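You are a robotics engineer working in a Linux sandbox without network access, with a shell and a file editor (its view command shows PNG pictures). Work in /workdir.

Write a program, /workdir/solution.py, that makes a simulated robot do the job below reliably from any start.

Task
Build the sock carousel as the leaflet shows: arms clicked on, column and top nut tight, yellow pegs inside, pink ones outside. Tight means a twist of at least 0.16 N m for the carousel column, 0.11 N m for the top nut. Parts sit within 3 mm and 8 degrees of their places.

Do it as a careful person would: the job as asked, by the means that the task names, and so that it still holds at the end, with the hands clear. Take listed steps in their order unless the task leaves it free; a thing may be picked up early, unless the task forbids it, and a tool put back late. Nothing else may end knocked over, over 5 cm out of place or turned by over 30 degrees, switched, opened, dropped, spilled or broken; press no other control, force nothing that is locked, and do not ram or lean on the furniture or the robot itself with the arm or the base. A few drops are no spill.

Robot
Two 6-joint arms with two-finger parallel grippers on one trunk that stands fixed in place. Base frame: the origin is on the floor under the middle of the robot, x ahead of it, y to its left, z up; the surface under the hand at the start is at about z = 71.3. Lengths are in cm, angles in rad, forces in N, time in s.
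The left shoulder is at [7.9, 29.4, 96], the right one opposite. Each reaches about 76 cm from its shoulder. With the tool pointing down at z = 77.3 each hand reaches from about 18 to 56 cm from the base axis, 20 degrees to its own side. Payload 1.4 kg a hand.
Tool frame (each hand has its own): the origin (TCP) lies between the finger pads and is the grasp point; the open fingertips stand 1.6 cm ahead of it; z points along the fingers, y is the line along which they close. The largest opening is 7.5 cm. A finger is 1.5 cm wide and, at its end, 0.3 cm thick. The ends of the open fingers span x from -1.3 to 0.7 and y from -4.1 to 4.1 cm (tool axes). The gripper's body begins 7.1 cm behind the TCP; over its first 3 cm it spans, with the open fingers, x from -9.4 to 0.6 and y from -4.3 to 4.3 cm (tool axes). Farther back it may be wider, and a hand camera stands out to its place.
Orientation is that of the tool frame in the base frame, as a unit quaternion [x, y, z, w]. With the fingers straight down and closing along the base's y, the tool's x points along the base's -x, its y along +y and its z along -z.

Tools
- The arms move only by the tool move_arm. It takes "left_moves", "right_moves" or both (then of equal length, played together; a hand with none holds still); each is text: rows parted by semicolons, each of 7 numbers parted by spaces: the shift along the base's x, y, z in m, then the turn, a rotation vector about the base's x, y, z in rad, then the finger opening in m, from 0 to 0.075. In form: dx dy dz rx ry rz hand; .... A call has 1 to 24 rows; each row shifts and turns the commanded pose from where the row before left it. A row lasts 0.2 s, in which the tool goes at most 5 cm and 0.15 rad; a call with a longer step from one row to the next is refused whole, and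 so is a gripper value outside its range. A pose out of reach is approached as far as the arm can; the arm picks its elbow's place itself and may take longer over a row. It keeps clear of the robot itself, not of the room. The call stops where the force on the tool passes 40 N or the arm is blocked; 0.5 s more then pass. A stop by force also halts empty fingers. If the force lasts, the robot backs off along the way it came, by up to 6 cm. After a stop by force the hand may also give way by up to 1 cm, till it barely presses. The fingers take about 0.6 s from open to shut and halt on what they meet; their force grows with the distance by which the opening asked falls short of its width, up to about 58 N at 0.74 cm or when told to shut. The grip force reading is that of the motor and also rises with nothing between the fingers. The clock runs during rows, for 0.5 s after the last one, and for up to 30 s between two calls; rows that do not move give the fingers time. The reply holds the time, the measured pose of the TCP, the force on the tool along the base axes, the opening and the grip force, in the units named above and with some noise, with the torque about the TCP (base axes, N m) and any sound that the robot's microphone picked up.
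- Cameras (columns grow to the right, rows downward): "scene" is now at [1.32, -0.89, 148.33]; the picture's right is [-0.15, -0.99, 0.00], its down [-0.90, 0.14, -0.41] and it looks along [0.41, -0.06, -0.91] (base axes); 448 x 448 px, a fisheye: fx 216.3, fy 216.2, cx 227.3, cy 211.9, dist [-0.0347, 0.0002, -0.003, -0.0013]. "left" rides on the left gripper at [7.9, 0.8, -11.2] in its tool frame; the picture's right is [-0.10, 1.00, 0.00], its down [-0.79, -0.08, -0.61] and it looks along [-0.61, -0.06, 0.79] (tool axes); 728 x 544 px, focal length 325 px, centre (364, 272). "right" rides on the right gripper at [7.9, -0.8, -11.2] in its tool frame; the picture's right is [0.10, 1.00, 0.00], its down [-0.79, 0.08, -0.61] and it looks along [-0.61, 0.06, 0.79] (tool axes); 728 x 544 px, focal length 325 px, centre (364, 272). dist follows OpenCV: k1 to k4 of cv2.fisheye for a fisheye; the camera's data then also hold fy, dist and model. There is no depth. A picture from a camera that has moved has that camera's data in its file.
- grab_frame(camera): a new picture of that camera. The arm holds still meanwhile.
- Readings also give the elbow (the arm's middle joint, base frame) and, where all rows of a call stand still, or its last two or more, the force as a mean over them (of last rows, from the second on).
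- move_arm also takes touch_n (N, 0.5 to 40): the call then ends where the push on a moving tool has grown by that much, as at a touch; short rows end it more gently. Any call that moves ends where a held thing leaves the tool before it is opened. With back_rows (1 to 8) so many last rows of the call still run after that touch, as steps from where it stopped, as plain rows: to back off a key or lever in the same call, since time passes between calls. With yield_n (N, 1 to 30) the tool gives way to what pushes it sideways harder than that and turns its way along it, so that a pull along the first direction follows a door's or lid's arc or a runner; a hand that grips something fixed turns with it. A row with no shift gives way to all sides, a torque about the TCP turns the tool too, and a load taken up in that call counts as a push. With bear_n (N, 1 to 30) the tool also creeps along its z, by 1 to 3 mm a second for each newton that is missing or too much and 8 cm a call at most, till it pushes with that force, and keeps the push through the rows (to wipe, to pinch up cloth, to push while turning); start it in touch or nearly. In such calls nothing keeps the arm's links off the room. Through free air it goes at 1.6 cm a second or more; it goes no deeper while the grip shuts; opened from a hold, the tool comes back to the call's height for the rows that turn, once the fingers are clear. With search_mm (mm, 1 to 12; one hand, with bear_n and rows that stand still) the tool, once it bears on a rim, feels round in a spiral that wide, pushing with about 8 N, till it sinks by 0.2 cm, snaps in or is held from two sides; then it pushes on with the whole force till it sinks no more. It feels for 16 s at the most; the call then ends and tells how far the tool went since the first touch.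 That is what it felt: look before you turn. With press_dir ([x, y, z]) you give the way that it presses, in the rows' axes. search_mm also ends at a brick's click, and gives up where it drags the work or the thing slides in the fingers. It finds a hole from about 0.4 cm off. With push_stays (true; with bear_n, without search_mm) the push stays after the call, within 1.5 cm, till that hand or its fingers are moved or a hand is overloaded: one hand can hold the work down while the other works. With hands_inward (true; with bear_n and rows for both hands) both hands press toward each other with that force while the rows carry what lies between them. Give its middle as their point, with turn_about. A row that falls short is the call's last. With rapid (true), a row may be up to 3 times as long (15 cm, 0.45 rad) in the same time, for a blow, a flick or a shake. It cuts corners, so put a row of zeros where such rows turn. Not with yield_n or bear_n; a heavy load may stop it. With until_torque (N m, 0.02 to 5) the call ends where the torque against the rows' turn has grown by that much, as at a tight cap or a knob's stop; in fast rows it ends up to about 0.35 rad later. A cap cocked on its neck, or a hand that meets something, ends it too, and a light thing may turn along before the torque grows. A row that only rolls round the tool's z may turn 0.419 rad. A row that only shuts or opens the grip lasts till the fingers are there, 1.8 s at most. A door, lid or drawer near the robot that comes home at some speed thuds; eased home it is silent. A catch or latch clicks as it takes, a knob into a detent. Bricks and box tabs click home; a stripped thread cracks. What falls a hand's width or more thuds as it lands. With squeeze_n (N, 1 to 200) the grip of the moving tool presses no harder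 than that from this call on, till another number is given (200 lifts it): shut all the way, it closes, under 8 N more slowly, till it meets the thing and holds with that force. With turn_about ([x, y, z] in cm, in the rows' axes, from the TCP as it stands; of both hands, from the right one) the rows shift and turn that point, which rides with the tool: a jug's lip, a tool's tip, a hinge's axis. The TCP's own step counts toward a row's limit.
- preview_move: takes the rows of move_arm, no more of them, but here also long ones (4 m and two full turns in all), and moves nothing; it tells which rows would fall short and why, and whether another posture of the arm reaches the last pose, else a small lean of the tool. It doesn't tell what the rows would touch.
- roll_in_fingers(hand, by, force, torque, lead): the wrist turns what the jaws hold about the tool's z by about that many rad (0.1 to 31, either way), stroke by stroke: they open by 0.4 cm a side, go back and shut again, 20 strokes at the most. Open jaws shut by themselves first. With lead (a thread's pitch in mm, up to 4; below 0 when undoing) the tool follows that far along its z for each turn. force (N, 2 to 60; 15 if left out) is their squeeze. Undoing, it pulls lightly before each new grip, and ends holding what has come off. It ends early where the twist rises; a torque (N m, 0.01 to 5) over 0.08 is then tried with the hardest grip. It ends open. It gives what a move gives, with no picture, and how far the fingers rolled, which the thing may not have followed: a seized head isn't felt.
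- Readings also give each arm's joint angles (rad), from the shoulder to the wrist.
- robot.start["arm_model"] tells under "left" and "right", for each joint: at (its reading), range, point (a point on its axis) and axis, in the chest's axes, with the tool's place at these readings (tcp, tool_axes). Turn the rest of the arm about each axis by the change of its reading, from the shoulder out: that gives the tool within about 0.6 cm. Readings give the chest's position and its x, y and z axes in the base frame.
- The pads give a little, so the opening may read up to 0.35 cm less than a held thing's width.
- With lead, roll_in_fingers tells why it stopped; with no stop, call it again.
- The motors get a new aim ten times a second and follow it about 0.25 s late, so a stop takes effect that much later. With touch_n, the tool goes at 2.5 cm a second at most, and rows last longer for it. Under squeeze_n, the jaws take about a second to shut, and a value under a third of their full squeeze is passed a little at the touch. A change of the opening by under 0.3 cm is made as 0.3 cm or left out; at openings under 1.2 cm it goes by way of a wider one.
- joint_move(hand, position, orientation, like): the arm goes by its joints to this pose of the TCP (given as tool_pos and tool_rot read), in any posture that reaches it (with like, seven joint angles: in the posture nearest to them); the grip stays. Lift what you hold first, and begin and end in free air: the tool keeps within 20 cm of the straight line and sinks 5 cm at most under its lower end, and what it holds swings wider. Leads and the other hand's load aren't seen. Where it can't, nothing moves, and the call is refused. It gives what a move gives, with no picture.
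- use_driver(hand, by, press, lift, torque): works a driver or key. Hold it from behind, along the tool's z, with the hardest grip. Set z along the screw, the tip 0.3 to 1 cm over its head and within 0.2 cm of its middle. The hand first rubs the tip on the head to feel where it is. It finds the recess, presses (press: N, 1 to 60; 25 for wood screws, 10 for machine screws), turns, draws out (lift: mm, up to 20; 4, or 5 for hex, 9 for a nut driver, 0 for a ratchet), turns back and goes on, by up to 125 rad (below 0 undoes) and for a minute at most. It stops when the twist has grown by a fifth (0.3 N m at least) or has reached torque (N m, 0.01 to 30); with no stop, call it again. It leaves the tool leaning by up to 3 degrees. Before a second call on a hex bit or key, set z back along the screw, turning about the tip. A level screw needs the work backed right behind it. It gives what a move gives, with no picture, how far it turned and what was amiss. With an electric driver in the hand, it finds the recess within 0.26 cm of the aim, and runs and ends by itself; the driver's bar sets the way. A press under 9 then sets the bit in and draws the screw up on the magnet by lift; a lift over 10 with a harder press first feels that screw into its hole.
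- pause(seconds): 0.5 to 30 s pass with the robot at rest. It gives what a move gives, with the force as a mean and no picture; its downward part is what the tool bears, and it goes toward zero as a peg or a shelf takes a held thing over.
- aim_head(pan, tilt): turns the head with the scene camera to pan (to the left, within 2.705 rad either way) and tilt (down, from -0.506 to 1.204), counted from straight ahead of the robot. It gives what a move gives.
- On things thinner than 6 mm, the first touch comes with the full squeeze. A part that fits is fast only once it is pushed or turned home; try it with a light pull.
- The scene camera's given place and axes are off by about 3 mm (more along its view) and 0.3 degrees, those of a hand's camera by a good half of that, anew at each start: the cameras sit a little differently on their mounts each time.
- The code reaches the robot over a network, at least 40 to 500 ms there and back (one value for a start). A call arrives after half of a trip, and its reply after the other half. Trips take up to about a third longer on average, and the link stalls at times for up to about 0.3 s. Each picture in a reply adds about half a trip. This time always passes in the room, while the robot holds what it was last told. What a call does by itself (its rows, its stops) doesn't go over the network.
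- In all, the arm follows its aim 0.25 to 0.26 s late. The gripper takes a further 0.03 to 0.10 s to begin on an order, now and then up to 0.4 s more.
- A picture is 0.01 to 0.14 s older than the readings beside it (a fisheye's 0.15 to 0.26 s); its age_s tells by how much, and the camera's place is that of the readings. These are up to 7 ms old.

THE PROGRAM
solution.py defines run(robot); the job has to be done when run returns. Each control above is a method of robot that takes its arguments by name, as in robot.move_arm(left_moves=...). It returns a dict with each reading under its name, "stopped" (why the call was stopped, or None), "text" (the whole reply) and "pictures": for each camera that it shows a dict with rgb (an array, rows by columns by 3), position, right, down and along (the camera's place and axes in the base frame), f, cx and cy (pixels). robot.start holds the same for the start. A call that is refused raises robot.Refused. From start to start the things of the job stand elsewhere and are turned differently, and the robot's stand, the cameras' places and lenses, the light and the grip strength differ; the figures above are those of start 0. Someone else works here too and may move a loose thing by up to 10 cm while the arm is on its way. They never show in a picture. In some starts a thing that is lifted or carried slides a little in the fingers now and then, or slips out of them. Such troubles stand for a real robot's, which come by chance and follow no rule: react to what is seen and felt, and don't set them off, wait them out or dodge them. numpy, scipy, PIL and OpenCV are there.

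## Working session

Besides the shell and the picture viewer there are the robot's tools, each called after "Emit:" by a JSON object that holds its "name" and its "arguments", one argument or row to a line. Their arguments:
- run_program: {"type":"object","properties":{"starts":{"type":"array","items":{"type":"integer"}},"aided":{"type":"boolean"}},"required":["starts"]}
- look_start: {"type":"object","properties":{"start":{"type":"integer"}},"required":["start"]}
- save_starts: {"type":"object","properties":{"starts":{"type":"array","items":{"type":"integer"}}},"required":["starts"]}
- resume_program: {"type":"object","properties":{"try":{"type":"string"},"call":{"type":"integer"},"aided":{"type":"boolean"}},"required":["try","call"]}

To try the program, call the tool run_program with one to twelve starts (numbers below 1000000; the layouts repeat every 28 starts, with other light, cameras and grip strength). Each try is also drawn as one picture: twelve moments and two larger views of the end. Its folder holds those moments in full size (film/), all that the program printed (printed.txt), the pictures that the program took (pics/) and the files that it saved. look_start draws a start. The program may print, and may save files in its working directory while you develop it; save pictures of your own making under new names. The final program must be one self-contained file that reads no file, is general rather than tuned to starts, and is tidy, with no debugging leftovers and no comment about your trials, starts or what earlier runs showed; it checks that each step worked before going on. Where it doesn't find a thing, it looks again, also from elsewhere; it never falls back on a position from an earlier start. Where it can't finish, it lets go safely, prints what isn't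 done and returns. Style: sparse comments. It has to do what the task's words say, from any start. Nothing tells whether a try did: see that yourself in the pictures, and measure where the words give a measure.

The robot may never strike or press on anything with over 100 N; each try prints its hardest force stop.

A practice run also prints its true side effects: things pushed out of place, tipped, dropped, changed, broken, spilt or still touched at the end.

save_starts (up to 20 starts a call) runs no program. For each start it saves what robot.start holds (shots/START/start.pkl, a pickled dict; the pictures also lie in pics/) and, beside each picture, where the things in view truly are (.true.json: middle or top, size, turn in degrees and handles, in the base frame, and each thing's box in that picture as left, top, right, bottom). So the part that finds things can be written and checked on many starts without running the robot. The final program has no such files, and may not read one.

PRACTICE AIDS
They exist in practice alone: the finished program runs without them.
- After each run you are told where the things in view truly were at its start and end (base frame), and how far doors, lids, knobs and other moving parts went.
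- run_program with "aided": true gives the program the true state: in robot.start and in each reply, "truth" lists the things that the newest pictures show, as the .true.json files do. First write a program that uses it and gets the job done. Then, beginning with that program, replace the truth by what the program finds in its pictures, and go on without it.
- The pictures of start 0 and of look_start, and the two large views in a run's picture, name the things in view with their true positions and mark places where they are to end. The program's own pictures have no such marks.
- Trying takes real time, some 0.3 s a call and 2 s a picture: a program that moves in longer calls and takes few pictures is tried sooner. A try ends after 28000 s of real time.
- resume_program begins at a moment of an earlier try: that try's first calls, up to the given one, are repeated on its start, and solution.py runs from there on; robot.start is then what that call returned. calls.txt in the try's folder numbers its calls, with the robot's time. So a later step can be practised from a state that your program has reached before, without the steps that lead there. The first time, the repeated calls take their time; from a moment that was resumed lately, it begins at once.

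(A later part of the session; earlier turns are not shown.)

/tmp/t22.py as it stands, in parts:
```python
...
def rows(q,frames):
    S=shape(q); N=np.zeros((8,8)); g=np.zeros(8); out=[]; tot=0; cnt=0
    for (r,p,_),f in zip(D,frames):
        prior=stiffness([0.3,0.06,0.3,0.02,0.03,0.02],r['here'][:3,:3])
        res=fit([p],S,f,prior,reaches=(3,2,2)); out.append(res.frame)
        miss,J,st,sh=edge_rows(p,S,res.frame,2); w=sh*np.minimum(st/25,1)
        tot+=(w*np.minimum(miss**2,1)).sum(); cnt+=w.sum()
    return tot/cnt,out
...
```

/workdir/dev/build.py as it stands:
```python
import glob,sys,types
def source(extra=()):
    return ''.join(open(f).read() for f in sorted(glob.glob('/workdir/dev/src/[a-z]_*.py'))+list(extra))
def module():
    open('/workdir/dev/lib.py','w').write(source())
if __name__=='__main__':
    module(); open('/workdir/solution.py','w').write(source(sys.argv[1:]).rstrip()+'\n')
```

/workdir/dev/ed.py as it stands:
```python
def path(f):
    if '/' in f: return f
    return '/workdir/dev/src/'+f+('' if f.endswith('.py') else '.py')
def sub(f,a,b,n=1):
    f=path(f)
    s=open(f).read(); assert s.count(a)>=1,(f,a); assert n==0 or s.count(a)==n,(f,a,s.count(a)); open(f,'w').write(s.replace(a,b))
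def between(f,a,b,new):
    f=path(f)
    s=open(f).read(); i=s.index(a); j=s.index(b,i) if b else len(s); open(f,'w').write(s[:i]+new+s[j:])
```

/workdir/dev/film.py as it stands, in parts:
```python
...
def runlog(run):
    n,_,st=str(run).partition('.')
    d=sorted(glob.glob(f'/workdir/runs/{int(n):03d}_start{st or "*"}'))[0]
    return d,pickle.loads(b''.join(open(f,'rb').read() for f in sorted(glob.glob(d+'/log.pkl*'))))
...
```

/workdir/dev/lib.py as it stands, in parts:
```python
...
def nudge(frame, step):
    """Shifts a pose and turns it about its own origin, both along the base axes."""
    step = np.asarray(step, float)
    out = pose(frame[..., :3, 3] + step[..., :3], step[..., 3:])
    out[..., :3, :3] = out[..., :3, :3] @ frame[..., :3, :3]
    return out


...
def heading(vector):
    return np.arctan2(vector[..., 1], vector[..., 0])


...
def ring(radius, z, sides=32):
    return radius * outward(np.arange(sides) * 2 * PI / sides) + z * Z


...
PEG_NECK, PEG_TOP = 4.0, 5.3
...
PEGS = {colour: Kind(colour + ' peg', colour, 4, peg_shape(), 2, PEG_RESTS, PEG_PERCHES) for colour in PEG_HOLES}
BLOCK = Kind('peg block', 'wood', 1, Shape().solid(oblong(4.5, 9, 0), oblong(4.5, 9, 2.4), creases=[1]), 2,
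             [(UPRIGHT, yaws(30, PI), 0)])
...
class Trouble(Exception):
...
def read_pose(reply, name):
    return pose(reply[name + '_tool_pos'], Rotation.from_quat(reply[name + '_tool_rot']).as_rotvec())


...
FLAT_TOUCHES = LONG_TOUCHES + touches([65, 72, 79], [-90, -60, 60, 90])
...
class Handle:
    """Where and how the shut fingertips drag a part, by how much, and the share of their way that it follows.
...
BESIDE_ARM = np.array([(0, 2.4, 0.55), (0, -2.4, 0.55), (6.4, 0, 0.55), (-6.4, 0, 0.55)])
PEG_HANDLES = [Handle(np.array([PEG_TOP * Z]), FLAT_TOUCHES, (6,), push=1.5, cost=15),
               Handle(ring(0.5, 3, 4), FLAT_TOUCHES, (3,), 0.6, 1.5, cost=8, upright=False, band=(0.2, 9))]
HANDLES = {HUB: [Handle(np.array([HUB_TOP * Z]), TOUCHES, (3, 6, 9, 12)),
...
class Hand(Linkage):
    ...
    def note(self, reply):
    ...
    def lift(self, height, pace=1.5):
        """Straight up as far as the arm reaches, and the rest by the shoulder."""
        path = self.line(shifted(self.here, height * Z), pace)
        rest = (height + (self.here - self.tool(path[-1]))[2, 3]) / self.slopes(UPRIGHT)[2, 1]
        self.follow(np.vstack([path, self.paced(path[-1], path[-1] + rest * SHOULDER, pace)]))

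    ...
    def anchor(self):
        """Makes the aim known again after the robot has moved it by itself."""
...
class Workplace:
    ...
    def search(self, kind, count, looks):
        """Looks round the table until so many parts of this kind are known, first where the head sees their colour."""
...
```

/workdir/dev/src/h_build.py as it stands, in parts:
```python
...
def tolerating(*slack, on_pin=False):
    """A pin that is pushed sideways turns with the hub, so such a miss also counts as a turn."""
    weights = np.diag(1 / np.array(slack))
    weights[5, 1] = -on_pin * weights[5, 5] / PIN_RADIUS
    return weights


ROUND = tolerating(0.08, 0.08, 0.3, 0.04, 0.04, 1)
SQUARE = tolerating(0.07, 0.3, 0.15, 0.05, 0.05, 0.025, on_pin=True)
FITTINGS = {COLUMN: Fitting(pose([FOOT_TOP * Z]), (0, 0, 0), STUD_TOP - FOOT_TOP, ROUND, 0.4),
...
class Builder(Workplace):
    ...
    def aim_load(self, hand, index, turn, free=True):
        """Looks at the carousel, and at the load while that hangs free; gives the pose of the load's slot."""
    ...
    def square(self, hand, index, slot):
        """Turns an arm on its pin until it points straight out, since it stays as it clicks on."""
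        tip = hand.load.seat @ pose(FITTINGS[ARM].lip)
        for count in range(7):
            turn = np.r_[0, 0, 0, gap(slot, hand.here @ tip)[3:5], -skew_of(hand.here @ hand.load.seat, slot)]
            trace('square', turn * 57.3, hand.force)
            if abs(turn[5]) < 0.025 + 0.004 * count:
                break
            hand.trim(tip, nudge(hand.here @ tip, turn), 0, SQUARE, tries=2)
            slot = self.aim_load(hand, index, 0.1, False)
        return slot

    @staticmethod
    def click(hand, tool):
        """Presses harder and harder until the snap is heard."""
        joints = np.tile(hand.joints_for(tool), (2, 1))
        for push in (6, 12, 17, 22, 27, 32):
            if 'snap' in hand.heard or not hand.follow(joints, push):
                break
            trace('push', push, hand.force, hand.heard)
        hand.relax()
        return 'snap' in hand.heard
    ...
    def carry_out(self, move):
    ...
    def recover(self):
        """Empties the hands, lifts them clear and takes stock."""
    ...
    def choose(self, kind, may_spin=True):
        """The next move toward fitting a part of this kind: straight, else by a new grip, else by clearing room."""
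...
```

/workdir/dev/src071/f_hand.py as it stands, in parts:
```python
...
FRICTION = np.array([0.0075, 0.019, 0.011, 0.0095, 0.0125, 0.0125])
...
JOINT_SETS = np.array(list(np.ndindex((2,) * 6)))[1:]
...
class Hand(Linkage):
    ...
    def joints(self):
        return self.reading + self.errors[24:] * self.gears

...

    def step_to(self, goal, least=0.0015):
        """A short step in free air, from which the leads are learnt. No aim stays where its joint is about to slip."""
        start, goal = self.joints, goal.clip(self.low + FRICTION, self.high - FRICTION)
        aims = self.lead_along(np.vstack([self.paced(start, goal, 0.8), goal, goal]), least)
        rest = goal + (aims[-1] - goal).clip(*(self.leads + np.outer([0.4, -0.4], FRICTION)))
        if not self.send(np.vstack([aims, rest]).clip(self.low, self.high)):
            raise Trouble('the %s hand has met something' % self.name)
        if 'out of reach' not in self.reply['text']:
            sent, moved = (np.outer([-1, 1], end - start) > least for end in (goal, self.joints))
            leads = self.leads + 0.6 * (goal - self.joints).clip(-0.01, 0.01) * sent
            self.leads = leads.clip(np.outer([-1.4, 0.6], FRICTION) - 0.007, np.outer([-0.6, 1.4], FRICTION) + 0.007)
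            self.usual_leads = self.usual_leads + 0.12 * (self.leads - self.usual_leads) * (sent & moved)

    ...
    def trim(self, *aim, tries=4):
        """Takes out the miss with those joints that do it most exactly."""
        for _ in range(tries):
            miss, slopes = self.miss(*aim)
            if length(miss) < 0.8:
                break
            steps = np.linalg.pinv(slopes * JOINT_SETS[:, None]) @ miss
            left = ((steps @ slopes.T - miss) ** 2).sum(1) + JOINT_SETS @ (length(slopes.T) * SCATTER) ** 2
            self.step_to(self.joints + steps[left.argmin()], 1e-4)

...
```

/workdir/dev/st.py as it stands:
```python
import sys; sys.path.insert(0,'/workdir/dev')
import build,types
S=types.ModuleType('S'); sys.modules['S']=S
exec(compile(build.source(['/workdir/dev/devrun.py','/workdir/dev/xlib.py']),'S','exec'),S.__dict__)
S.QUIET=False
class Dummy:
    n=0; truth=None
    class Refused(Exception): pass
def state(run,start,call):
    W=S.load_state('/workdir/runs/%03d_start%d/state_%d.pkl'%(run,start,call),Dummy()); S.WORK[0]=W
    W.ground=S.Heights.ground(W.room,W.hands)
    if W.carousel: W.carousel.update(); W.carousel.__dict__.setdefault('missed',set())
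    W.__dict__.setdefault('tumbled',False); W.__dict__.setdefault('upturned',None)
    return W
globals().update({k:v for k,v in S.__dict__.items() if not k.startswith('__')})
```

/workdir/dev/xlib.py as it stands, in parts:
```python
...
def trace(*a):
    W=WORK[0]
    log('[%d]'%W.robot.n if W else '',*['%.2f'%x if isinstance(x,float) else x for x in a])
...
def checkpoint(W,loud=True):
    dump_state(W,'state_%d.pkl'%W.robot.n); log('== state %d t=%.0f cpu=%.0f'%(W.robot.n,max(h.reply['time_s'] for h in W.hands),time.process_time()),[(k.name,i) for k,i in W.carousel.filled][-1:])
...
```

```bash
cd /workdir; cat > /tmp/e.py <<'EOF'
from ed import *
sub('e_space','''PEG_HANDLES = [Handle(np.array([PEG_TOP * Z]), FLAT_TOUCHES, (6,), push=1.5, cost=15),
''','''BESIDE_PEG = np.vstack([ring(1.3, 3, 4), -0.7 * Z, (PEG_TOP + 0.7) * Z])
PEG_HANDLES = [Handle(np.array([PEG_TOP * Z]), FLAT_TOUCHES, (6,), push=1.5, cost=15),
               Handle(BESIDE_PEG, FLAT_TOUCHES, (3, 5), 0.8, 1, 0.9, 5, False, (-0.4, 0.4)),
''')
EOF
dev/py /tmp/e.py; cat > /tmp/x.py <<'EOF'
def graft(W, robot):
    for h in W.hands: h.note(robot.start); h.told=h.width; h.anchor()
    W.map.parts=[p for p in W.map.parts if p.kind is BLOCK]
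    W.hands[1].lift(8)
    W.search(PEGS['pink'],4,4); W.search(PEGS['yellow'],1,4); checkpoint(W)
    for k in range(8):
        try:
            move=W.choose(PEGS['yellow'])
            if move.grip.widths[0]: trace('GRIP',move.cost,move.part.middle); break
            W.carry_out(move)
        except Trouble as t: trace('TROUBLE',t); W.recover()
EOF
dev/go 72.84 645 "graft(W,robot)"
```

```text
runs/072_start84
```

Emit:
{"name": "resume_program", "arguments": {
  "try": "071_start84",
  "call": 683,
  "aided": true
}}

```text
start 84: the program ran to its end; ended at 1148 s after 19 calls; force stops 0; side effects: none; picture: runs/080_start84/film.png
truly, at the start (base frame, cm): weighted carousel foot middle [32.7, 24.5, 75.8], turned -36.0 degrees; carousel hub middle [74.6, 6.7, 75.1], turned 25.0 degrees; carousel arm middle [37.4, -1.4, 74.5], turned -51.0 degrees; carousel arm middle [27.2, 6.5, 74.5], turned 29.0 degrees; carousel arm middle [39.1, 6.8, 74.5], turned -41.0 degrees; carousel arm middle [48.4, 8.9, 74.5], turned 126.0 degrees; yellow sock peg middle [67.0, -0.1, 76.6], turned -161.0 degrees; yellow sock peg middle [54.3, -17.0, 76.6], turned 150.0 degrees; yellow sock peg middle [40.2, 12.0, 76.6], turned 37.0 degrees; yellow sock peg middle [59.5, -10.0, 76.6], turned 171.0 degrees; pink sock peg middle [46.7, 18.0, 76.6], turned -21.0 degrees; pink sock peg middle [59.4, -15.4, 76.6], turned -81.0 degrees; pink sock peg middle [41.8, -13.4, 76.6], turned -169.0 degrees; pink sock peg middle [29.6, 0.2, 76.6], turned 124.0 degrees; carousel column middle [55.8, 14.1, 75.6], turned -61.0 degrees; top nut middle [63.5, 6.6, 75.0], turned 138.0 degrees
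truly, at the end (base frame, cm): weighted carousel foot middle [32.7, 24.5, 75.8], turned -36.0 degrees; carousel arm middle [37.5, 21.0, 86.4], turned -36.0 degrees; carousel arm middle [29.2, 19.7, 86.4], turned -126.0 degrees; yellow sock peg middle [63.2, -2.1, 74.6], turned -153.0 degrees; top nut middle [32.7, 24.5, 88.0], turned 124.0 degrees; peg block middle [50.9, -5.0, 75.2], turned -45.0 degrees; carousel leaflet middle [59.0, 32.4, 87.3], turned -45.0 degrees; sock middle [42.3, -53.2, 71.8], its own corners (two of the hem, then the upper outer ends) [[60.1, -45.8, 72.2], [39.4, -44.7, 71.5], [26.9, -66.0, 71.6], [34.3, -69.4, 71.7]], the middle of its top edge [46.2, -49.8, 71.5], 100% lying open
```

```bash
cd /workdir; cut -c1-200 runs/080_start84/trace.txt | head -60
```

```text
[654] search pink peg 4 4
== state 654 t=1124 cpu=2 [('yellow peg', 3)]
[654] clearings 33.02 34.41
[654] move yellow peg 61.51 left [0.91] [0.41] [0.] None [68.83 -1.31 74.58]
[659] confirm yellow peg 0.92 73.32 0.98 1.00 [-0.29 -0.26  0.05 -0.02 -0.   -0.07] [ 0.  0. -0.]
[661] drag from [-0.28  0.24 -0.33  0.01  0.02  0.  ] [ 0.6 -0.7  1.4] []
[662] drag to [-4.75  0.22 -0.71  0.   -0.    0.01] [ 7.7 -3.  -1.8] [-4.   -0.17  0.  ]
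[664] dragged [([63.2, -2.1, 74.6], -153.0, 85, 73.6)]
[664] GRIP 21.77 [63.61 -2.12 74.57]
```

```bash
cd /workdir; : > /tmp/x.py; grep "skew\|square\|move arm" runs/072_start92/trace.txt | cut -c1-170; python3 dev/sum.py 72.92; cat dev/sum.py | head -40
```

```text
[273] TROUBLE the column is held too much askew 
[523] move arm 2.53 right [0.17] [0.92] [1.8] 2 [ 44.45 -30.21  74.5 ]
[545] square [ 0.    0.    0.    1.1  -0.88 -1.11] [ 0.7 -0.3  3.7]
[549] skew [0.   0.   0.56 0.  ]
[553] move arm 2.67 right [0.35] [0.06] [1.8] 0 [ 36.42 -56.09  74.5 ]
[584] square [ 0.    0.    0.   -0.38 -0.04  0.04] [-2.1 -1.2  1. ]
[587] skew [0.08 0.   0.56 0.  ]
[591] move arm 2.96 right [-0.26] [0.03] [1.8] 3 [ 39.71 -33.61  74.5 ]
[611] square [ 0.    0.    0.   -1.58 -0.54 -0.81] [-0.9 -0.4  1.2]
[616] skew [0.08 0.   0.56 0.62]
[620] move arm 3.26 right [0.35] [0.96] [1.8] 1 [ 34.23 -30.39  74.5 ]
[638] square [ 0.    0.    0.   -0.39 -0.31  3.81] [-0.3 -1.4  4.1]
[641] square [ 0.    0.    0.   -0.45 -0.23  3.61] [-2.  -2.4  0. ]
[644] square [ 0.    0.    0.   -0.68 -0.19  3.9 ] [-0.9 -0.7  3.2]
[647] square [ 0.    0.    0.   -0.82 -0.09  4.78] [0.3 0.5 4.5]
[650] square [ 0.    0.    0.   -0.85 -0.1   4.8 ] [-0.2  1.1  5. ]
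[653] square [ 0.    0.    0.   -0.88 -0.07  4.78] [0.  1.  4.8]
[656] square [ 0.    0.    0.   -0.91 -0.08  4.72] [0.1  0.94 3.99]
[663] skew [ 0.08 -5.29  0.56  0.62]
072_start92 45 ~cr-70 | 67 Cl75........ !column is held too much askew  | 287 Cl75........ | 483 ~pr20 !pink peg moved  | 485 Hr20. | 523 Ar10. | 553 Ar20. | 591 Ar-15. | 620 Ar20. | 667 Nr20. | 777 Yr10. | 814 Yr20. | 854 Yr30. | 889 Yr10. | 918 Pr10. | 951 Pr10. | 987 Pr20. | 1039 spin | 1049 Pr10. | end 1090
"""python3 dev/sum.py RUN.start ... : one line a move"""
import sys,re,glob
for run in sys.argv[1:]:
  a,_,b=run.partition('.')
  for d in sorted(glob.glob('/workdir/runs/%03d_start%s'%(int(a),b or '*')),key=lambda d:int(d.split('start')[1])):
    out=[]
    for l in open(d+'/trace.txt'):
        m=re.match(r'\[(\d+)\] (\w+) (.*)',l)
        if not m: continue
        n,w,rest=int(m[1]),m[2],m[3]
        if w=='move':
            k=re.match(r'(\D+) ([\d.]+) (\w)\w+ \[(.*?)\] \[(.*?)\] \[(.*?)\] (\w+)',rest)
            out.append([n,'%s%s%s%.0f%s'%(k[1][0].upper() if k[7]!='None' else ('>' if float(k[6])==0 else '~')+k[1][0],'',k[3],float(k[4])*57.3,'w' if k[6].strip()=='1.98' else '')])
        elif w=='dip' and out: out[-1][1]+='.'
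        elif w=='TROUBLE':
            t=' !'+rest.replace('the ','').replace('is not where it was','moved')[:34]
            if out: out[-1][1]+= '!' if t in out[-1][1] else t
        elif w=='spin': out.append([n,'spin'])
    print(d[-11:].split('/')[-1],' | '.join('%d %s'%tuple(o) for o in out),'| end',n)
```

```bash
cd /workdir; awk -F'[][]' '$2>=630 && $2<=667' runs/072_start92/trace.txt | cut -c1-200; cat > /tmp/t.py <<'EOF'
from st import *
from film import runlog
d,L=runlog('72.92')
for e in L['log']:
    if 634<=e['n']<=664 and 'r' in e:
        r=e['r']
        if e['kind']=='move_arm':
            T=read_pose(r,'right'); rows=np.array([[float(x) for x in row.split()] for row in e['kw']['right_moves'].split(';')])
            print(e['n'],T[:3,3],'yaw %.1f'%np.degrees(heading(T[:3,1])),np.array(r['right_joint angles']).round(3).tolist(),'cmd',(rows[:,:3].sum(0)*100).round(2),np.degrees(rows[:,3:6].sum(0)).round(1),r['right_torque'])
        else: print('    ',[(t['name'][-3:],t['centre'],t.get('turn')) for t in r['truth'] if 'hub' in t['name'] or 'carousel arm' in t['name']])
EOF
dev/py /tmp/t.py
```

```text
[631]    held 0.95 175.00 [ 3.37 -0.01  0.85]
   [631] met 0.83/78 0.97/268 dz -0.05 spun [-0.01  0.02  0.  ] [-0.1  0.  27.2] [(27.0, 0)] SKEW seen -0.3 true 0 ERR arm lean 20 along -0.12 prior -0.15 lat 0.09
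[631]    miss [ 4.86 -0.35 -2.66  0.05  0.02  0.38]
[634]    held 0.95 175.00 [ 3.37 -0.02  0.85]
   [634] met 0.87/88 0.97/275 dz -0.05 spun [-0.    0.03  0.03] [-0.   0.1 27.3] [(27.0, 0)] SKEW seen -1.9 true -2 ERR arm lean 20 along -0.13 prior -0.16 lat 0.09
[634]    miss [ 1.99  1.03 -0.21  0.33  0.02 -0.09]
[636]    held 0.94 175.00 [ 3.37 -0.02  0.85]
   [636] met 0.88/88 0.98/268 dz -0.06 spun [-0.01  0.04  0.05] [-0.1  0.1 27.4] [(27.0, 0)] SKEW seen -1.7 true -1 ERR arm lean 20 along -0.10 prior -0.13 lat 0.09
[636]    miss [ 0.22  0.66 -0.15  0.31  0.16  0.14]
[637] dip 0.76 [-0.3 -1.4  4.1] [([38.2, -3.2, 86.5], 116.0, 1, 86.0)]
   [638] met 0.85/128 0.95/276 dz -0.03 spun [-0.05  0.01  0.03] [-0.9  0.6 29.4] [(29.0, 1)] SKEW seen -3.7 true -3 ERR arm lean 20 along -0.11 prior -0.14 lat 0.11
[638] sunk 0.76 [-0.02  0.03  0.03] [-0.04  0.07 -0.76]
[638] square [ 0.    0.    0.   -0.39 -0.31  3.81] [-0.3 -1.4  4.1]
   [641] met 0.84/143 0.96/277 dz -0.02 spun [-0.02  0.01  0.02] [-0.7 -0.4 25.8] [(26.0, 0)] SKEW seen -3.9 true -4 ERR arm lean 20 along -0.09 prior -0.11 lat 0.07
[641] square [ 0.    0.    0.   -0.45 -0.23  3.61] [-2.  -2.4  0. ]
   [644] met 0.85/151 0.94/266 dz -0.07 spun [ 0.03 -0.03  0.09] [-0.6 -1.8 20.1] [(20.0, 2)] SKEW seen -4.2 true -4 ERR arm lean 20 along -0.09 prior -0.12 lat 0.03
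[644] square [ 0.    0.    0.   -0.68 -0.19  3.9 ] [-0.9 -0.7  3.2]
   [647] met 0.87/154 0.97/260 dz -0.07 spun [ 0.04 -0.03  0.11] [-0.4 -3.  16.2] [(16.0, 3)] SKEW seen -4.9 true -4 ERR arm lean 20 along -0.10 prior -0.13 lat 0.05
[647] square [ 0.    0.    0.   -0.82 -0.09  4.78] [0.3 0.5 4.5]
   [650] met 0.86/154 0.97/260 dz -0.04 spun [ 0.04 -0.02  0.1 ] [-0.6 -3.1 16. ] [(16.0, 3)] SKEW seen -4.9 true -5 ERR arm lean 20 along -0.10 prior -0.13 lat 0.07
[650] square [ 0.    0.    0.   -0.85 -0.1   4.8 ] [-0.2  1.1  5. ]
   [653] met 0.88/154 0.96/260 dz -0.05 spun [ 0.04 -0.02  0.1 ] [-0.6 -3.1 15.9] [(16.0, 3)] SKEW seen -4.9 true -5 ERR arm lean 20 along -0.10 prior -0.13 lat 0.08
[653] square [ 0.    0.    0.   -0.88 -0.07  4.78] [0.  1.  4.8]
   [656] met 0.90/155 0.96/259 dz -0.04 spun [ 0.04 -0.02  0.1 ] [-0.6 -3.1 15.9] [(16.0, 3)] SKEW seen -4.9 true -5 ERR arm lean 20 along -0.10 prior -0.13 lat 0.09
[656] square [ 0.    0.    0.   -0.91 -0.08  4.72] [0.1  0.94 3.99]
   [659] met 0.91/154 0.96/258 dz -0.04 spun [ 0.04 -0.02  0.09] [-0.7 -3.1 15.9] [(16.0, 3)] SKEW seen -4.9 true -5 ERR arm lean 20 along -0.10 prior -0.13 lat 0.09
[660] push 6 [ 2.2  2.1 11.2] 
[661] push 12 [ 0.7  1.8 16.8] snap
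   [663] met 0.86/159 0.96/244 dz -0.09 spun [ 0.04 -0.02  0.1 ] [-2.4 -2.3 15.9] [(16.0, 3)] SKEW seen -4.8 true -5 ERR arm lean 20 along -0.19 prior -0.22 lat 0.09
[663] skew [ 0.08 -5.29  0.56  0.62]
[663] seated [ 0.2 -0.5  3.6] [([39.6, -2.7, 86.3], 101.0, 3, 85.5)]
   [667] met 0.81/92 0.95/499 dz -0.01 spun [ 0.03 -0.01 -0.  ] [-0.2  0.  16.2] [(16.0, 0)] 
[667] inspect arm 1 0.02 met 0.99 154.00 colour 0.92 0.97
[667] unseen 0
[667] move nut 0.71 right [0.35] [0.06] [2.85] 0 [ 44.23 -55.26  74.99]
     [('hub', [41.0, -8.5, 85.8], None), ('arm', [46.3, -5.8, 86.4], None), ('arm', [38.5, -3.2, 87.8], None), ('arm', [43.7, -13.8, 86.4], None), ('arm', [35.7, -11.3, 86.4], None)]
635 [39.4  -5.13 89.54] yaw 27.7 [0.668, 0.606, 0.0, 1.349, 1.237, 1.895, 1.765] cmd [-0.36  0.3  -0.03] [1.  1.3 1. ] [-0.06, -0.03, -0.04]
     [('hub', [41.0, -8.5, 85.8], None), ('arm', [46.3, -5.8, 86.4], None), ('arm', [38.4, -3.1, 87.8], None), ('arm', [43.7, -13.8, 86.4], None), ('arm', [35.7, -11.3, 86.4], None)]
637 [39.21 -5.26 88.25] yaw 27.8 [0.668, 0.639, 0.0, 1.351, 1.236, 1.894, 1.765] cmd [-0.28 -0.22 -1.74] [-1.6  2.   0. ] [-0.08, -0.08, 0.0]
     [('hub', [41.0, -8.5, 85.8], None), ('arm', [46.2, -5.6, 86.4], None), ('arm', [38.2, -3.2, 86.5], None), ('arm', [43.9, -13.7, 86.5], None), ('arm', [35.8, -11.5, 86.5], None)]
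639 [39.39 -5.21 88.24] yaw 24.8 [0.668, 0.639, 0.0, 1.349, 1.239, 1.894, 1.819] cmd [0.35 0.19 0.36] [ 0.8 -1.7 -3.9] [0.02, -0.06, 0.01]
640 [39.44 -5.19 88.24] yaw 23.9 [0.668, 0.639, 0.0, 1.349, 1.241, 1.894, 1.836] cmd [0.06 0.03 0.  ] [ 0.1 -0.3 -0.8] [-0.05, -0.01, -0.04]
     [('hub', [41.0, -8.5, 85.8], None), ('arm', [46.3, -5.9, 86.5], None), ('arm', [38.6, -3.0, 86.5], None), ('arm', [43.6, -13.9, 86.5], None), ('arm', [35.6, -11.2, 86.4], None)]
642 [39.51 -5.17 88.26] yaw 21.2 [0.668, 0.637, 0.0, 1.349, 1.244, 1.894, 1.887] cmd [0.24 0.08 0.01] [ 0.4 -0.9 -2.9] [-0.08, 0.0, 0.07]
643 [39.7  -5.13 88.26] yaw 17.9 [0.668, 0.639, 0.0, 1.349, 1.248, 1.892, 1.948] cmd [0.23 0.05 0.02] [ 0.4 -1.1 -3.8] [-0.15, 0.06, 0.06]
     [('hub', [41.0, -8.6, 85.8], None), ('arm', [46.6, -6.5, 86.7], None), ('arm', [39.2, -2.9, 86.5], None), ('arm', [43.0, -14.2, 86.5], None), ('arm', [35.4, -10.7, 86.3], None)]
645 [39.77 -5.1  88.24] yaw 14.8 [0.67, 0.639, 0.0, 1.349, 1.255, 1.892, 2.005] cmd [0.15 0.01 0.01] [ 0.2 -0.7 -2.8] [-0.18, 0.05, 0.07]
646 [39.91 -5.16 88.27] yaw 13.2 [0.668, 0.637, 0.0, 1.351, 1.255, 1.892, 2.033] cmd [ 0.06 -0.06  0.01] [ 0.  -0.5 -2.3] [-0.23, 0.06, 0.06]
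     [('hub', [41.0, -8.6, 85.9], None), ('arm', [46.6, -6.9, 86.8], None), ('arm', [39.6, -2.8, 86.6], None), ('arm', [42.6, -14.3, 86.6], None), ('arm', [35.2, -10.3, 86.2], None)]
648 [39.92 -5.15 88.27] yaw 13.0 [0.668, 0.637, 0.0, 1.351, 1.257, 1.892, 2.037] cmd [0. 0. 0.] [ 0. -0. -0.] [-0.19, 0.06, 0.03]
649 [39.89 -5.16 88.26] yaw 13.0 [0.668, 0.637, 0.0, 1.351, 1.257, 1.892, 2.039] cmd [-0.02 -0.02  0.  ] [-0.   0.1  0. ] [-0.17, 0.05, 0.06]
     [('hub', [41.0, -8.6, 85.9], None), ('arm', [46.7, -6.9, 86.8], None), ('arm', [39.6, -2.8, 86.6], None), ('arm', [42.6, -14.3, 86.6], None), ('arm', [35.2, -10.3, 86.2], None)]
651 [39.9  -5.16 88.26] yaw 13.0 [0.668, 0.637, 0.0, 1.351, 1.257, 1.892, 2.039] cmd [-0. -0.  0.] [-0.  0.  0.] [-0.22, 0.02, 0.08]
652 [39.9  -5.16 88.26] yaw 12.8 [0.668, 0.637, 0.0, 1.351, 1.257, 1.892, 2.039] cmd [-0. -0.  0.] [-0.  0.  0.] [-0.19, 0.03, 0.03]
     [('hub', [41.0, -8.6, 85.9], None), ('arm', [46.7, -6.9, 86.8], None), ('arm', [39.6, -2.8, 86.6], None), ('arm', [42.6, -14.3, 86.6], None), ('arm', [35.2, -10.3, 86.2], None)]
654 [39.9  -5.16 88.26] yaw 12.8 [0.668, 0.637, 0.0, 1.351, 1.257, 1.892, 2.04] cmd [0. 0. 0.] [0. 0. 0.] [-0.18, 0.03, 0.04]
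655 [39.9  -5.16 88.26] yaw 12.8 [0.668, 0.637, 0.0, 1.351, 1.257, 1.892, 2.04] cmd [-0. -0.  0.] [-0.  0.  0.] [-0.16, 0.06, 0.0]
     [('hub', [41.0, -8.6, 85.9], None), ('arm', [46.7, -6.9, 86.8], None), ('arm', [39.6, -2.8, 86.6], None), ('arm', [42.6, -14.3, 86.6], None), ('arm', [35.2, -10.3, 86.2], None)]
657 [39.9  -5.15 88.26] yaw 12.8 [0.668, 0.637, 0.0, 1.351, 1.257, 1.892, 2.04] cmd [0. 0. 0.] [0. 0. 0.] [-0.12, 0.05, 0.06]
658 [39.9  -5.15 88.26] yaw 12.8 [0.668, 0.637, 0.0, 1.351, 1.257, 1.892, 2.04] cmd [-0. -0.  0.] [-0.  0.  0.] [-0.17, 0.06, 0.08]
     [('hub', [41.0, -8.6, 85.9], None), ('arm', [46.7, -6.9, 86.8], None), ('arm', [39.6, -2.8, 86.6], None), ('arm', [42.6, -14.3, 86.6], None), ('arm', [35.2, -10.3, 86.2], None)]
660 [39.86 -5.12 88.12] yaw 12.7 [0.67, 0.641, 0.0, 1.353, 1.255, 1.89, 2.042] cmd [-0.94 -0.55 -2.17] [-1.6  2.9  0. ] [-0.28, 0.11, 0.05]
661 [39.76 -4.99 87.83] yaw 13.1 [0.672, 0.646, 0.0, 1.354, 1.25, 1.887, 2.039] cmd [-1.29 -0.53 -2.19] [-1.6  4.3  1.8] [-0.29, 0.1, -0.09]
662 [39.84 -5.05 88.12] yaw 13.0 [0.672, 0.641, 0.0, 1.353, 1.253, 1.892, 2.039] cmd [2.23 1.12 4.68] [ 3.3 -7.2 -0.9] [-0.07, -0.02, -0.02]
     [('hub', [41.0, -8.5, 85.9], None), ('arm', [46.7, -6.8, 86.7], None), ('arm', [39.6, -2.7, 86.3], None), ('arm', [42.6, -14.2, 86.8], None), ('arm', [35.2, -10.2, 86.3], None)]
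664 [39.85 -5.04 88.12] yaw 13.1 [0.672, 0.641, 0.0, 1.351, 1.253, 1.892, 2.039] cmd [0. 0. 0.] [0. 0. 0.] [-0.02, 0.03, 0.03]
```

```bash
cd /workdir; cat > /tmp/t.py <<'EOF'
import glob,re,collections
import numpy as np
R=[]
for f in sorted(glob.glob('/workdir/runs/06[0-9]*/trace.txt')+glob.glob('/workdir/runs/07*/trace.txt')):
    s=[]; tr=None
    for l in open(f):
        m=re.match(r'\[(\d+)\] move arm \S+ (\w+) \[(.*?)\] \[(.*?)\]',l)
        if m: s=[]; g=(m[1],m[2],float(m[3]),float(m[4])>0.85)
        m=re.match(r'\[\d+\] square \[(.*?)\]',l)
        if m: s.append(float(m[1].split()[-1]))
        m=re.search(r'SKEW seen (\S+) true (\S+)',l)
        if m: tr=(float(m[1]),float(m[2]))
        if '] skew' in l: R.append((f[14:26],g,s,tr))
print(len(R),np.bincount([len(r[2]) for r in R]),np.bincount([int(abs(r[3][1])) for r in R]))
print('reverse',np.bincount([len(r[2]) for r in R if r[1][3]]),np.bincount([int(abs(r[3][1])) for r in R if r[1][3]]))
for r in R:
    if len(r[2])>3 or abs(r[3][1])>=3: print(r)
EOF
python3 /tmp/t.py
```

```text
223 [  0 140  44  27   5   1   2   4] [ 80 101  35   4   0   3]
reverse [ 0 45 15 11  1  0  1  3] [30 32  9  3  0  2]
('060_start33/', ('260', 'right', 0.35, True), [3.53, 1.06], (0.4, -3.0))
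('061_start44/', ('319', 'right', 0.7, False), [1.83, 1.33], (-1.9, -3.0))
('065_start75/', ('269', 'left', 0.17, False), [4.75, 4.13, 2.75, 1.54], (-2.1, -1.0))
('066_start61/', ('286', 'right', 0.17, True), [-3.23, -3.63, -4.23, -10.74, 5.66, 2.82, 2.28], (-2.1, -3.0))
('066_start80/', ('253', 'left', 0.17, False), [4.17, 2.97, 2.53, 1.33], (-1.2, -1.0))
('066_start81/', ('499', 'left', -0.26, False), [-5.16, -3.55, -2.61, -2.49, -2.38, -2.34], (2.0, 2.0))
('067_start59/', ('404', 'right', 0.0, False), [-3.88, -3.32, -2.82, -1.98], (2.2, 2.0))
('067_start62/', ('242', 'left', 0.35, True), [2.99, 5.41, 5.13, 6.71, 5.03, 10.12, 14.14], (-20.3, 5.0))
('067_start65/', ('288', 'right', 0.35, True), [-5.36, -3.19, -3.98, -0.49], (0.3, 1.0))
('067_start67/', ('383', 'left', -0.26, False), [-2.8, -2.67, -2.25, -1.78], (1.5, 2.0))
('070_start53/', ('353', 'left', -0.26, False), [-3.8, -3.29, -2.81, -2.13, -1.87], (1.6, 2.0))
('070_start74/', ('349', 'left', -0.26, False), [-3.82, -3.23, -3.24, -3.28, -3.28, -3.3, -3.34], (4.0, 5.0))
('072_start84/', ('287', 'left', 0.35, True), [-2.6, -2.77, -2.71, -2.7, -2.53, -2.06], (1.5, 3.0))
('072_start92/', ('620', 'right', 0.35, True), [3.81, 3.61, 3.9, 4.78, 4.8, 4.78, 4.72], (-4.8, -5.0))
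```

```bash
cd /workdir; cat > /tmp/t2.py <<'EOF'
from st import *
from film import runlog
import sys
d,L=runlog(sys.argv[1]); h=sys.argv[4]
for e in L['log']:
    if int(sys.argv[2])<=e['n']<=int(sys.argv[3]) and 'r' in e:
        r=e['r']
        if e['kind']=='move_arm':
            T=read_pose(r,h); rows=np.array([[float(x) for x in row.split()] for row in e['kw'][h+'_moves'].split(';')])
            print(e['n'],T[:3,3],'yaw %.1f'%np.degrees(heading(T[:3,1])),np.array(r[h+'_joint angles']).round(3).tolist(),'cmd',(rows[:,:3].sum(0)*100).round(2),np.degrees(rows[:,3:6].sum(0)).round(1),r[h+'_torque'])
EOF
awk -F'[][]' '$2>=349 && $2<=410' runs/070_start74/trace.txt | grep "square\|SKEW" | cut -c1-130 | tail -17; dev/py /tmp/t2.py 70.74 366 390 left; awk -F'[][]' '$2>=353 && $2<=400' runs/070_start53/trace.txt | grep "square\|SKEW" | cut -c1-130 | tail -12;  dev/py /tmp/t2.py 70.53 368 390 left; diff dev/src070/h_build.py dev/src071/h_build.py | head -60
```

```text
   [365] met 0.92/51 0.91/459 dz 0.03 spun [-0.05 -0.05  0.01] [ 0.   0.2 23.3] [(23.0, 0)] SKEW seen 0.3 true 1 ERR arm lean -15 
   [367] met 0.90/83 0.91/495 dz 0.02 spun [-0.07  0.03  0.06] [ 1.7  1.5 19.7] [(19.0, 2)] SKEW seen 4.0 true 5 ERR arm lean -15 
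[367] square [ 0.    0.    0.   -0.56 -0.6  -3.82] [ 0.1 -0.1  2. ]
   [370] met 0.92/83 0.91/491 dz 0.04 spun [-0.07  0.03  0.07] [ 2.5  1.9 19.3] [(19.0, 3)] SKEW seen 3.5 true 4 ERR arm lean -15 
[370] square [ 0.    0.    0.   -0.29 -0.03 -3.23] [-0.02 -0.36  0.58]
   [373] met 0.93/83 0.91/491 dz 0.04 spun [-0.07  0.03  0.07] [ 2.4  2.1 19.3] [(19.0, 3)] SKEW seen 3.5 true 4 ERR arm lean -15 
[373] square [ 0.    0.    0.   -0.34  0.12 -3.24] [-0.07 -0.48  0.63]
   [376] met 0.93/83 0.91/491 dz 0.04 spun [-0.07  0.03  0.08] [ 2.4  2.1 19.2] [(19.0, 3)] SKEW seen 3.5 true 4 ERR arm lean -15 
[376] square [ 0.    0.    0.   -0.35  0.14 -3.28] [-0.32 -0.34  0.56]
   [379] met 0.93/83 0.90/491 dz 0.03 spun [-0.07  0.03  0.08] [ 2.4  2.1 19.2] [(19.0, 3)] SKEW seen 3.6 true 4 ERR arm lean -15 
[379] square [ 0.    0.    0.   -0.34  0.08 -3.28] [-0.11 -0.6   0.34]
   [382] met 0.93/83 0.91/491 dz 0.03 spun [-0.07  0.03  0.08] [ 2.4  2.2 19.2] [(19.0, 3)] SKEW seen 3.6 true 4 ERR arm lean -15 
[382] square [ 0.    0.    0.   -0.39  0.21 -3.3 ] [-0.44 -0.24  0.4 ]
   [385] met 0.93/83 0.91/491 dz 0.03 spun [-0.06  0.03  0.08] [ 2.4  2.1 19.2] [(19.0, 3)] SKEW seen 3.6 true 4 ERR arm lean -15 
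[385] square [ 0.    0.    0.   -0.34  0.09 -3.34] [-0.33 -0.42  0.56]
   [388] met 0.93/83 0.92/491 dz 0.04 spun [-0.07  0.03  0.07] [ 2.4  2.1 19.2] [(19.0, 3)] SKEW seen 3.6 true 4 ERR arm lean -15 
   [392] met 0.89/82 0.91/496 dz -0.06 spun [0.04 0.03 0.03] [ 1.9  0.2 18.8] [(18.0, 2)] SKEW seen 4.0 true 5 ERR arm lean -15 al
366 [25.97 22.54 88.7 ] yaw -66.8 [0.723, -0.37, 0.0, 2.566, 0.85, 1.799, -2.026] cmd [-0.41  0.36 -1.36] [2.9 3.3 0. ] [-0.04, 0.04, 0.02]
368 [26.01 22.52 88.7 ] yaw -67.7 [0.723, -0.368, 0.0, 2.566, 0.852, 1.803, -2.04] cmd [ 0.11 -0.14  0.21] [-0.2 -0.4 -1.1] [-0.11, 0.0, 0.05]
369 [26.01 22.52 88.7 ] yaw -67.7 [0.723, -0.368, 0.0, 2.566, 0.852, 1.803, -2.04] cmd [0. 0. 0.] [0. 0. 0.] [-0.05, 0.01, 0.05]
371 [26.01 22.52 88.7 ] yaw -67.7 [0.723, -0.368, 0.0, 2.566, 0.852, 1.803, -2.04] cmd [0. 0. 0.] [0. 0. 0.] [-0.06, -0.01, 0.05]
372 [26.01 22.52 88.7 ] yaw -67.7 [0.723, -0.368, 0.0, 2.566, 0.852, 1.803, -2.04] cmd [0. 0. 0.] [0. 0. 0.] [-0.02, -0.02, 0.06]
374 [26.01 22.52 88.7 ] yaw -67.7 [0.723, -0.368, 0.0, 2.566, 0.852, 1.803, -2.04] cmd [0. 0. 0.] [0. 0. 0.] [-0.06, -0.02, 0.04]
375 [26.01 22.52 88.7 ] yaw -67.7 [0.723, -0.368, 0.0, 2.566, 0.852, 1.803, -2.04] cmd [0. 0. 0.] [0. 0. 0.] [-0.07, -0.01, 0.01]
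377 [26.01 22.52 88.7 ] yaw -67.7 [0.723, -0.368, 0.0, 2.566, 0.852, 1.803, -2.04] cmd [0. 0. 0.] [0. 0. 0.] [-0.06, -0.01, 0.05]
378 [26.01 22.52 88.7 ] yaw -67.7 [0.723, -0.368, 0.0, 2.566, 0.852, 1.803, -2.04] cmd [0. 0. 0.] [0. 0. 0.] [-0.05, -0.02, 0.0]
380 [26.01 22.52 88.7 ] yaw -67.7 [0.723, -0.368, 0.0, 2.566, 0.852, 1.803, -2.04] cmd [0. 0. 0.] [0. 0. 0.] [-0.04, -0.01, 0.04]
381 [26.01 22.52 88.7 ] yaw -67.7 [0.723, -0.368, 0.0, 2.566, 0.852, 1.803, -2.04] cmd [0. 0. 0.] [0. 0. 0.] [-0.08, -0.01, 0.09]
383 [26.01 22.52 88.7 ] yaw -67.7 [0.723, -0.368, 0.0, 2.566, 0.852, 1.803, -2.04] cmd [0. 0. 0.] [0. 0. 0.] [-0.07, -0.01, 0.05]
384 [26.01 22.52 88.7 ] yaw -67.7 [0.723, -0.368, 0.0, 2.566, 0.852, 1.803, -2.04] cmd [0. 0. 0.] [0. 0. 0.] [-0.07, -0.07, 0.03]
386 [26.01 22.52 88.7 ] yaw -67.7 [0.723, -0.368, 0.0, 2.566, 0.852, 1.803, -2.04] cmd [0. 0. 0.] [0. 0. 0.] [-0.07, -0.01, 0.01]
387 [26.01 22.52 88.7 ] yaw -67.7 [0.723, -0.368, 0.0, 2.566, 0.852, 1.803, -2.04] cmd [0. 0. 0.] [0. 0. 0.] [-0.04, 0.01, -0.01]
389 [25.9  22.45 88.55] yaw -67.7 [0.726, -0.368, 0.0, 2.571, 0.846, 1.796, -2.039] cmd [-1.57  0.43 -1.78] [ 0.5  4.5 -0.1] [-0.08, -0.14, 0.0]
390 [25.61 22.54 88.08] yaw -67.9 [0.728, -0.363, 0.0, 2.583, 0.838, 1.791, -2.04] cmd [-1.66  0.76 -1.21] [1.  4.4 0.3] [-0.19, -0.16, -0.04]
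   [377] met 0.87/87 0.78/332 dz -0.04 spun [-0.07 -0.   -0.07] [ -0.9   0.2 -31.2] [(149.0, 0)] SKEW seen 1.0 true 1 ERR arm lean
   [379] met 0.86/55 0.86/314 dz -0.03 spun [-0.06 -0.   -0.01] [ -1.    1.7 -30.8] [(149.0, 3)] SKEW seen 0.9 true 1 ERR arm lean
   [384] met 0.91/90 0.83/330 dz -0.03 spun [-0.05 -0.02  0.01] [ -1.5   2.  -30.9] [(149.0, 3)] SKEW seen -0.3 true 0 ERR arm lea
   [389] met 0.92/54 0.82/320 dz -0.04 spun [-0.07 -0.    0.01] [ -1.9   2.1 -31. ] [(149.0, 3)] SKEW seen 0.4 true 1 ERR arm lean
   [391] met 0.82/87 0.81/345 dz -0.05 spun [-0.04 -0.01 -0.02] [  0.4   3.1 -34.3] [(146.0, 4)] SKEW seen 3.7 true 4 ERR arm lean
[391] square [ 0.    0.    0.   -0.05 -2.97 -3.8 ] [-1.7  1.3  5. ]
   [394] met 0.87/86 0.88/336 dz -0.02 spun [-0.05  0.01  0.03] [  0.1   3.9 -34.7] [(145.0, 5)] SKEW seen 3.5 true 4 ERR arm lean
[394] square [ 0.    0.    0.   -0.21 -2.36 -3.29] [-1.2 -0.8  3.3]
   [397] met 0.89/86 0.86/333 dz -0.02 spun [-0.08  0.01  0.04] [ -0.1   4.1 -35.1] [(145.0, 5)] SKEW seen 3.0 true 3 ERR arm lean
[397] square [ 0.    0.    0.   -0.53 -2.27 -2.81] [-1.2 -0.5  4.1]
   [400] met 0.90/84 0.87/341 dz -0.02 spun [-0.08  0.02  0.06] [ -0.2   4.3 -35.6] [(145.0, 5)] SKEW seen 2.4 true 2 ERR arm lean
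[400] square [ 0.    0.    0.   -0.79 -2.48 -2.13] [-1.6 -0.6  3.7]
369 [27.48 19.46 89.85] yaw -28.8 [0.75, 0.031, 0.0, 2.171, 1.031, 1.737, -1.319] cmd [ 0.37  0.02 -0.07] [-2.1  5.2  0.2] [-0.03, -0.03, 0.02]
371 [27.69 19.38 89.49] yaw -29.0 [0.744, 0.024, 0.0, 2.19, 1.0, 1.73, -1.33] cmd [ 0.05  0.05 -0.41] [-1.5 -1.1 -0.3] [0.08, -0.01, -0.01]
372 [27.64 19.35 89.14] yaw -30.5 [0.744, 0.037, 0.0, 2.19, 0.998, 1.724, -1.356] cmd [-0.04  0.01 -0.57] [ 1.   1.4 -1.4] [0.03, 0.0, 0.04]
373 [27.77 19.26 89.37] yaw -30.5 [0.744, 0.028, 0.0, 2.19, 0.997, 1.726, -1.356] cmd [0.28 0.04 0.59] [-0.3 -1.5 -0.3] [-0.04, 0.08, 0.02]
374 [27.73 19.31 89.4 ] yaw -29.7 [0.744, 0.028, 0.0, 2.19, 0.997, 1.728, -1.342] cmd [-0.09  0.09  0.02] [-0.  -0.4  1.7] [-0.06, 0.04, -0.03]
376 [27.53 19.57 88.46] yaw -29.4 [0.745, 0.073, 0.0, 2.189, 0.997, 1.733, -1.339] cmd [-0.5   0.46 -1.89] [3.5 3.8 0. ] [-0.14, 0.04, -0.06]
378 [27.84 19.39 89.58] yaw -29.3 [0.74, 0.021, 0.0, 2.19, 0.995, 1.733, -1.339] cmd [ 0.57 -0.52  2.19] [-4.1 -4.4  0. ] [0.01, 0.0, 0.0]
380 [27.61 19.3  89.09] yaw -30.1 [0.75, 0.042, 0.0, 2.19, 0.997, 1.733, -1.342] cmd [-0.32 -0.14 -0.91] [ 1.7  1.9 -1.6] [0.01, -0.02, 0.04]
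381 [27.63 19.2  89.08] yaw -30.8 [0.75, 0.042, 0.0, 2.19, 0.995, 1.728, -1.354] cmd [-0.08 -0.15 -0.09] [-0.5  0.6 -0.6] [0.03, 0.02, 0.0]
382 [27.62 19.21 89.08] yaw -30.7 [0.75, 0.042, 0.0, 2.19, 0.995, 1.728, -1.353] cmd [-0.07  0.04  0.01] [-0.  -0.2  1. ] [0.06, -0.01, -0.07]
383 [27.62 19.21 89.08] yaw -30.7 [0.75, 0.042, 0.0, 2.19, 0.995, 1.728, -1.353] cmd [-0.    0.01  0.  ] [-0.  -0.   0.1] [0.01, -0.03, -0.04]
385 [27.6  19.22 89.26] yaw -29.7 [0.75, 0.035, 0.0, 2.19, 0.995, 1.73, -1.337] cmd [ 0.08 -0.09  0.51] [-1.  -1.1  0.6] [0.02, 0.01, -0.04]
386 [27.61 19.23 89.26] yaw -29.9 [0.75, 0.035, 0.0, 2.19, 0.997, 1.728, -1.342] cmd [ 0.06 -0.03 -0.01] [ 0.1  0.2 -0.9] [0.04, -0.04, 0.05]
387 [27.61 19.23 89.26] yaw -29.9 [0.75, 0.035, 0.0, 2.19, 0.997, 1.728, -1.342] cmd [ 0.01 -0.   -0.  ] [ 0.   0.  -0.1] [0.02, -0.02, 0.04]
388 [27.64 19.24 89.25] yaw -30.1 [0.749, 0.035, 0.0, 2.19, 0.995, 1.728, -1.344] cmd [ 0. -0. -0.] [ 0.   0.  -0.1] [0.05, 0.0, 0.06]
390 [27.44 19.42 88.12] yaw -30.4 [0.754, 0.087, 0.0, 2.192, 0.99, 1.735, -1.344] cmd [-0.51  0.48 -1.9 ] [3.6 3.8 0. ] [-0.07, -0.19, -0.02]
14c14
<     entry: its way from the first touch to the seat. weights: how much each miss counts then. rest: where it is let go."""
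---
>     entry: its way from the first touch to the seat. weights: how much each miss counts. rest: where it is let go."""
44a45,48
> def best_fit(fits):
>     return max(fits, key=lambda result: result.met)
> 
> 
53,54c57
<     return max((fit([picture], ARM.shape, trial, prior, reaches=(4, 3, 2, 2)) for trial in trials + [guess]),
<                key=lambda result: result.met)
---
>     return best_fit(fit([picture], ARM.shape, trial, prior, reaches=(4, 3, 2, 2)) for trial in trials + [guess])
131c134,135
<                    seat @ about(Z, angle) @ rocking) for rocking in self.rockings()[:3 if turn else 1] for angle in turns]
---
>                    seat @ about(Z, angle) @ rocking)
>                   for rocking in self.rockings()[:3 if turn else 1] for angle in turns]
139c143
<         best = max((fit_from(frame) for _, frame in sorted(trials, key=lambda trial: -trial[0])[:4]), key=lambda one: one.met)
---
>         best = best_fit(fit_from(frame) for _, frame in sorted(trials, key=lambda trial: -trial[0])[:4])
145c149,150
<         scores = [np.roll(arms, k) @ borne + 0.8 * (k == 0) - 0.05 * abs(gap(quarters[k], self.hub)[5]) for k in range(4)]
---
>         scores = [np.roll(arms, k) @ borne + 0.8 * (k == 0) - 0.05 * abs(gap(quarters[k], self.hub)[5])
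>                   for k in range(4)]
153,154c158,160
<             guesses = [snap(picture, FOOT, self.frame, 3), *hunt(picture.covered(self.bodies()[1:], 0.5), self.stem, self.frame, 1.5)]
<             stem = max(stem, *(self.fit_stem(picture, *pair) for pair in product(shapes, guesses)), key=lambda result: result.met)
---
>             guesses = [snap(picture, FOOT, self.frame, 3),
>                        *hunt(picture.covered(self.bodies()[1:], 0.5), self.stem, self.frame, 1.5)]
>             stem = best_fit([stem] + [self.fit_stem(picture, *pair) for pair in product(shapes, guesses)])
160c166
<             rotor = max((self.fit_rotor(picture, each, turn, 0.1 if found else 0.5) for each in feet), key=lambda result: result.met)
---
>             rotor = best_fit(self.fit_rotor(picture, each, turn, 0.1 if found else 0.5) for each in feet)
198c204,205
<         others = [(entry[0].shape, foot @ inverse(self.frame) @ self.slot(*entry)) for entry in self.filled if entry != (kind, index)]
---
>         others = [(entry[0].shape, foot @ inverse(self.frame) @ self.slot(*entry))
>                   for entry in self.filled if entry != (kind, index)]
270c277
<         """The load has come down on the rim, or on its bevel; it was aimed, and is seen, this far from the rim's middle."""
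---
>         """The load has come down on the rim; it was aimed, and is seen, this far from the rim's middle."""
281c288
<     """knob: the height at which the part is turned; twist: the reading at which it is tight, joint friction included."""
---
>     """knob: the height at which the part is turned. twist: the reading when it is tight, joint friction included."""
291c298,299
< LEANING = np.array([about(Z, turn) @ pose(-side * ARM_END * X, -side * slope * Y) @ pose([side * ARM_END, 0, ARM_TOP], PI * X)
---
> LEANING = np.array([about(Z, turn) @ pose(-side * ARM_END * X, -side * slope * Y)
>                     @ pose([side * ARM_END, 0, ARM_TOP], PI * X)
312c320,321
<         others = [(shape, frame) for shape, frame in others + [(CHEST, UPRIGHT), (LEAFLET, self.room.leaflet)] + self.carousel.pieces()
---
```

```bash
cd /workdir; cat > /tmp/e.py <<'EOF'
from ed import *
sub('f_hand','''            steps = np.linalg.pinv(slopes * JOINT_SETS[:, None]) @ miss
''','''            steps = self.within(self.joints + np.linalg.pinv(slopes * JOINT_SETS[:, None]) @ miss) - self.joints
''')
sub('f_hand','''    def step_to(self, goal, least=0.0015):
''','''    def within(self, joints):
        return joints.clip(self.low + FRICTION, self.high - FRICTION)

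    def step_to(self, goal, least=0.0015):
''')
sub('f_hand','start, goal = self.joints, goal.clip(self.low + FRICTION, self.high - FRICTION)','start, goal = self.joints, self.within(goal)')
sub('h_build','SQUARE = tolerating(0.07, 0.3,','SQUARE = tolerating(0.07, 0.15,')
between('h_build','''            if abs(turn[5]) < 0.025 + 0.004 * count:''','''    @staticmethod
    def click(''','''            if abs(turn[5]) < 0.025 + 0.004 * count * (1 + 0.3 * self.doubt) or 'snap' in hand.heard:
                return slot
            hand.trim(tip, nudge(hand.here @ tip, turn), 0, SQUARE, tries=2)
            slot = self.aim_load(hand, index, 0.1, False)
        raise Trouble('the arm does not come square')

''')
EOF
dev/py /tmp/e.py; sed -i 's/def within(self, joints)/def limited(self, joints)/; s/self\.within(/self.limited(/g' dev/src/f_hand.py; dev/go; rm -rf dev/src081; cp -r dev/src dev/src081
```

```text
(no output)
```

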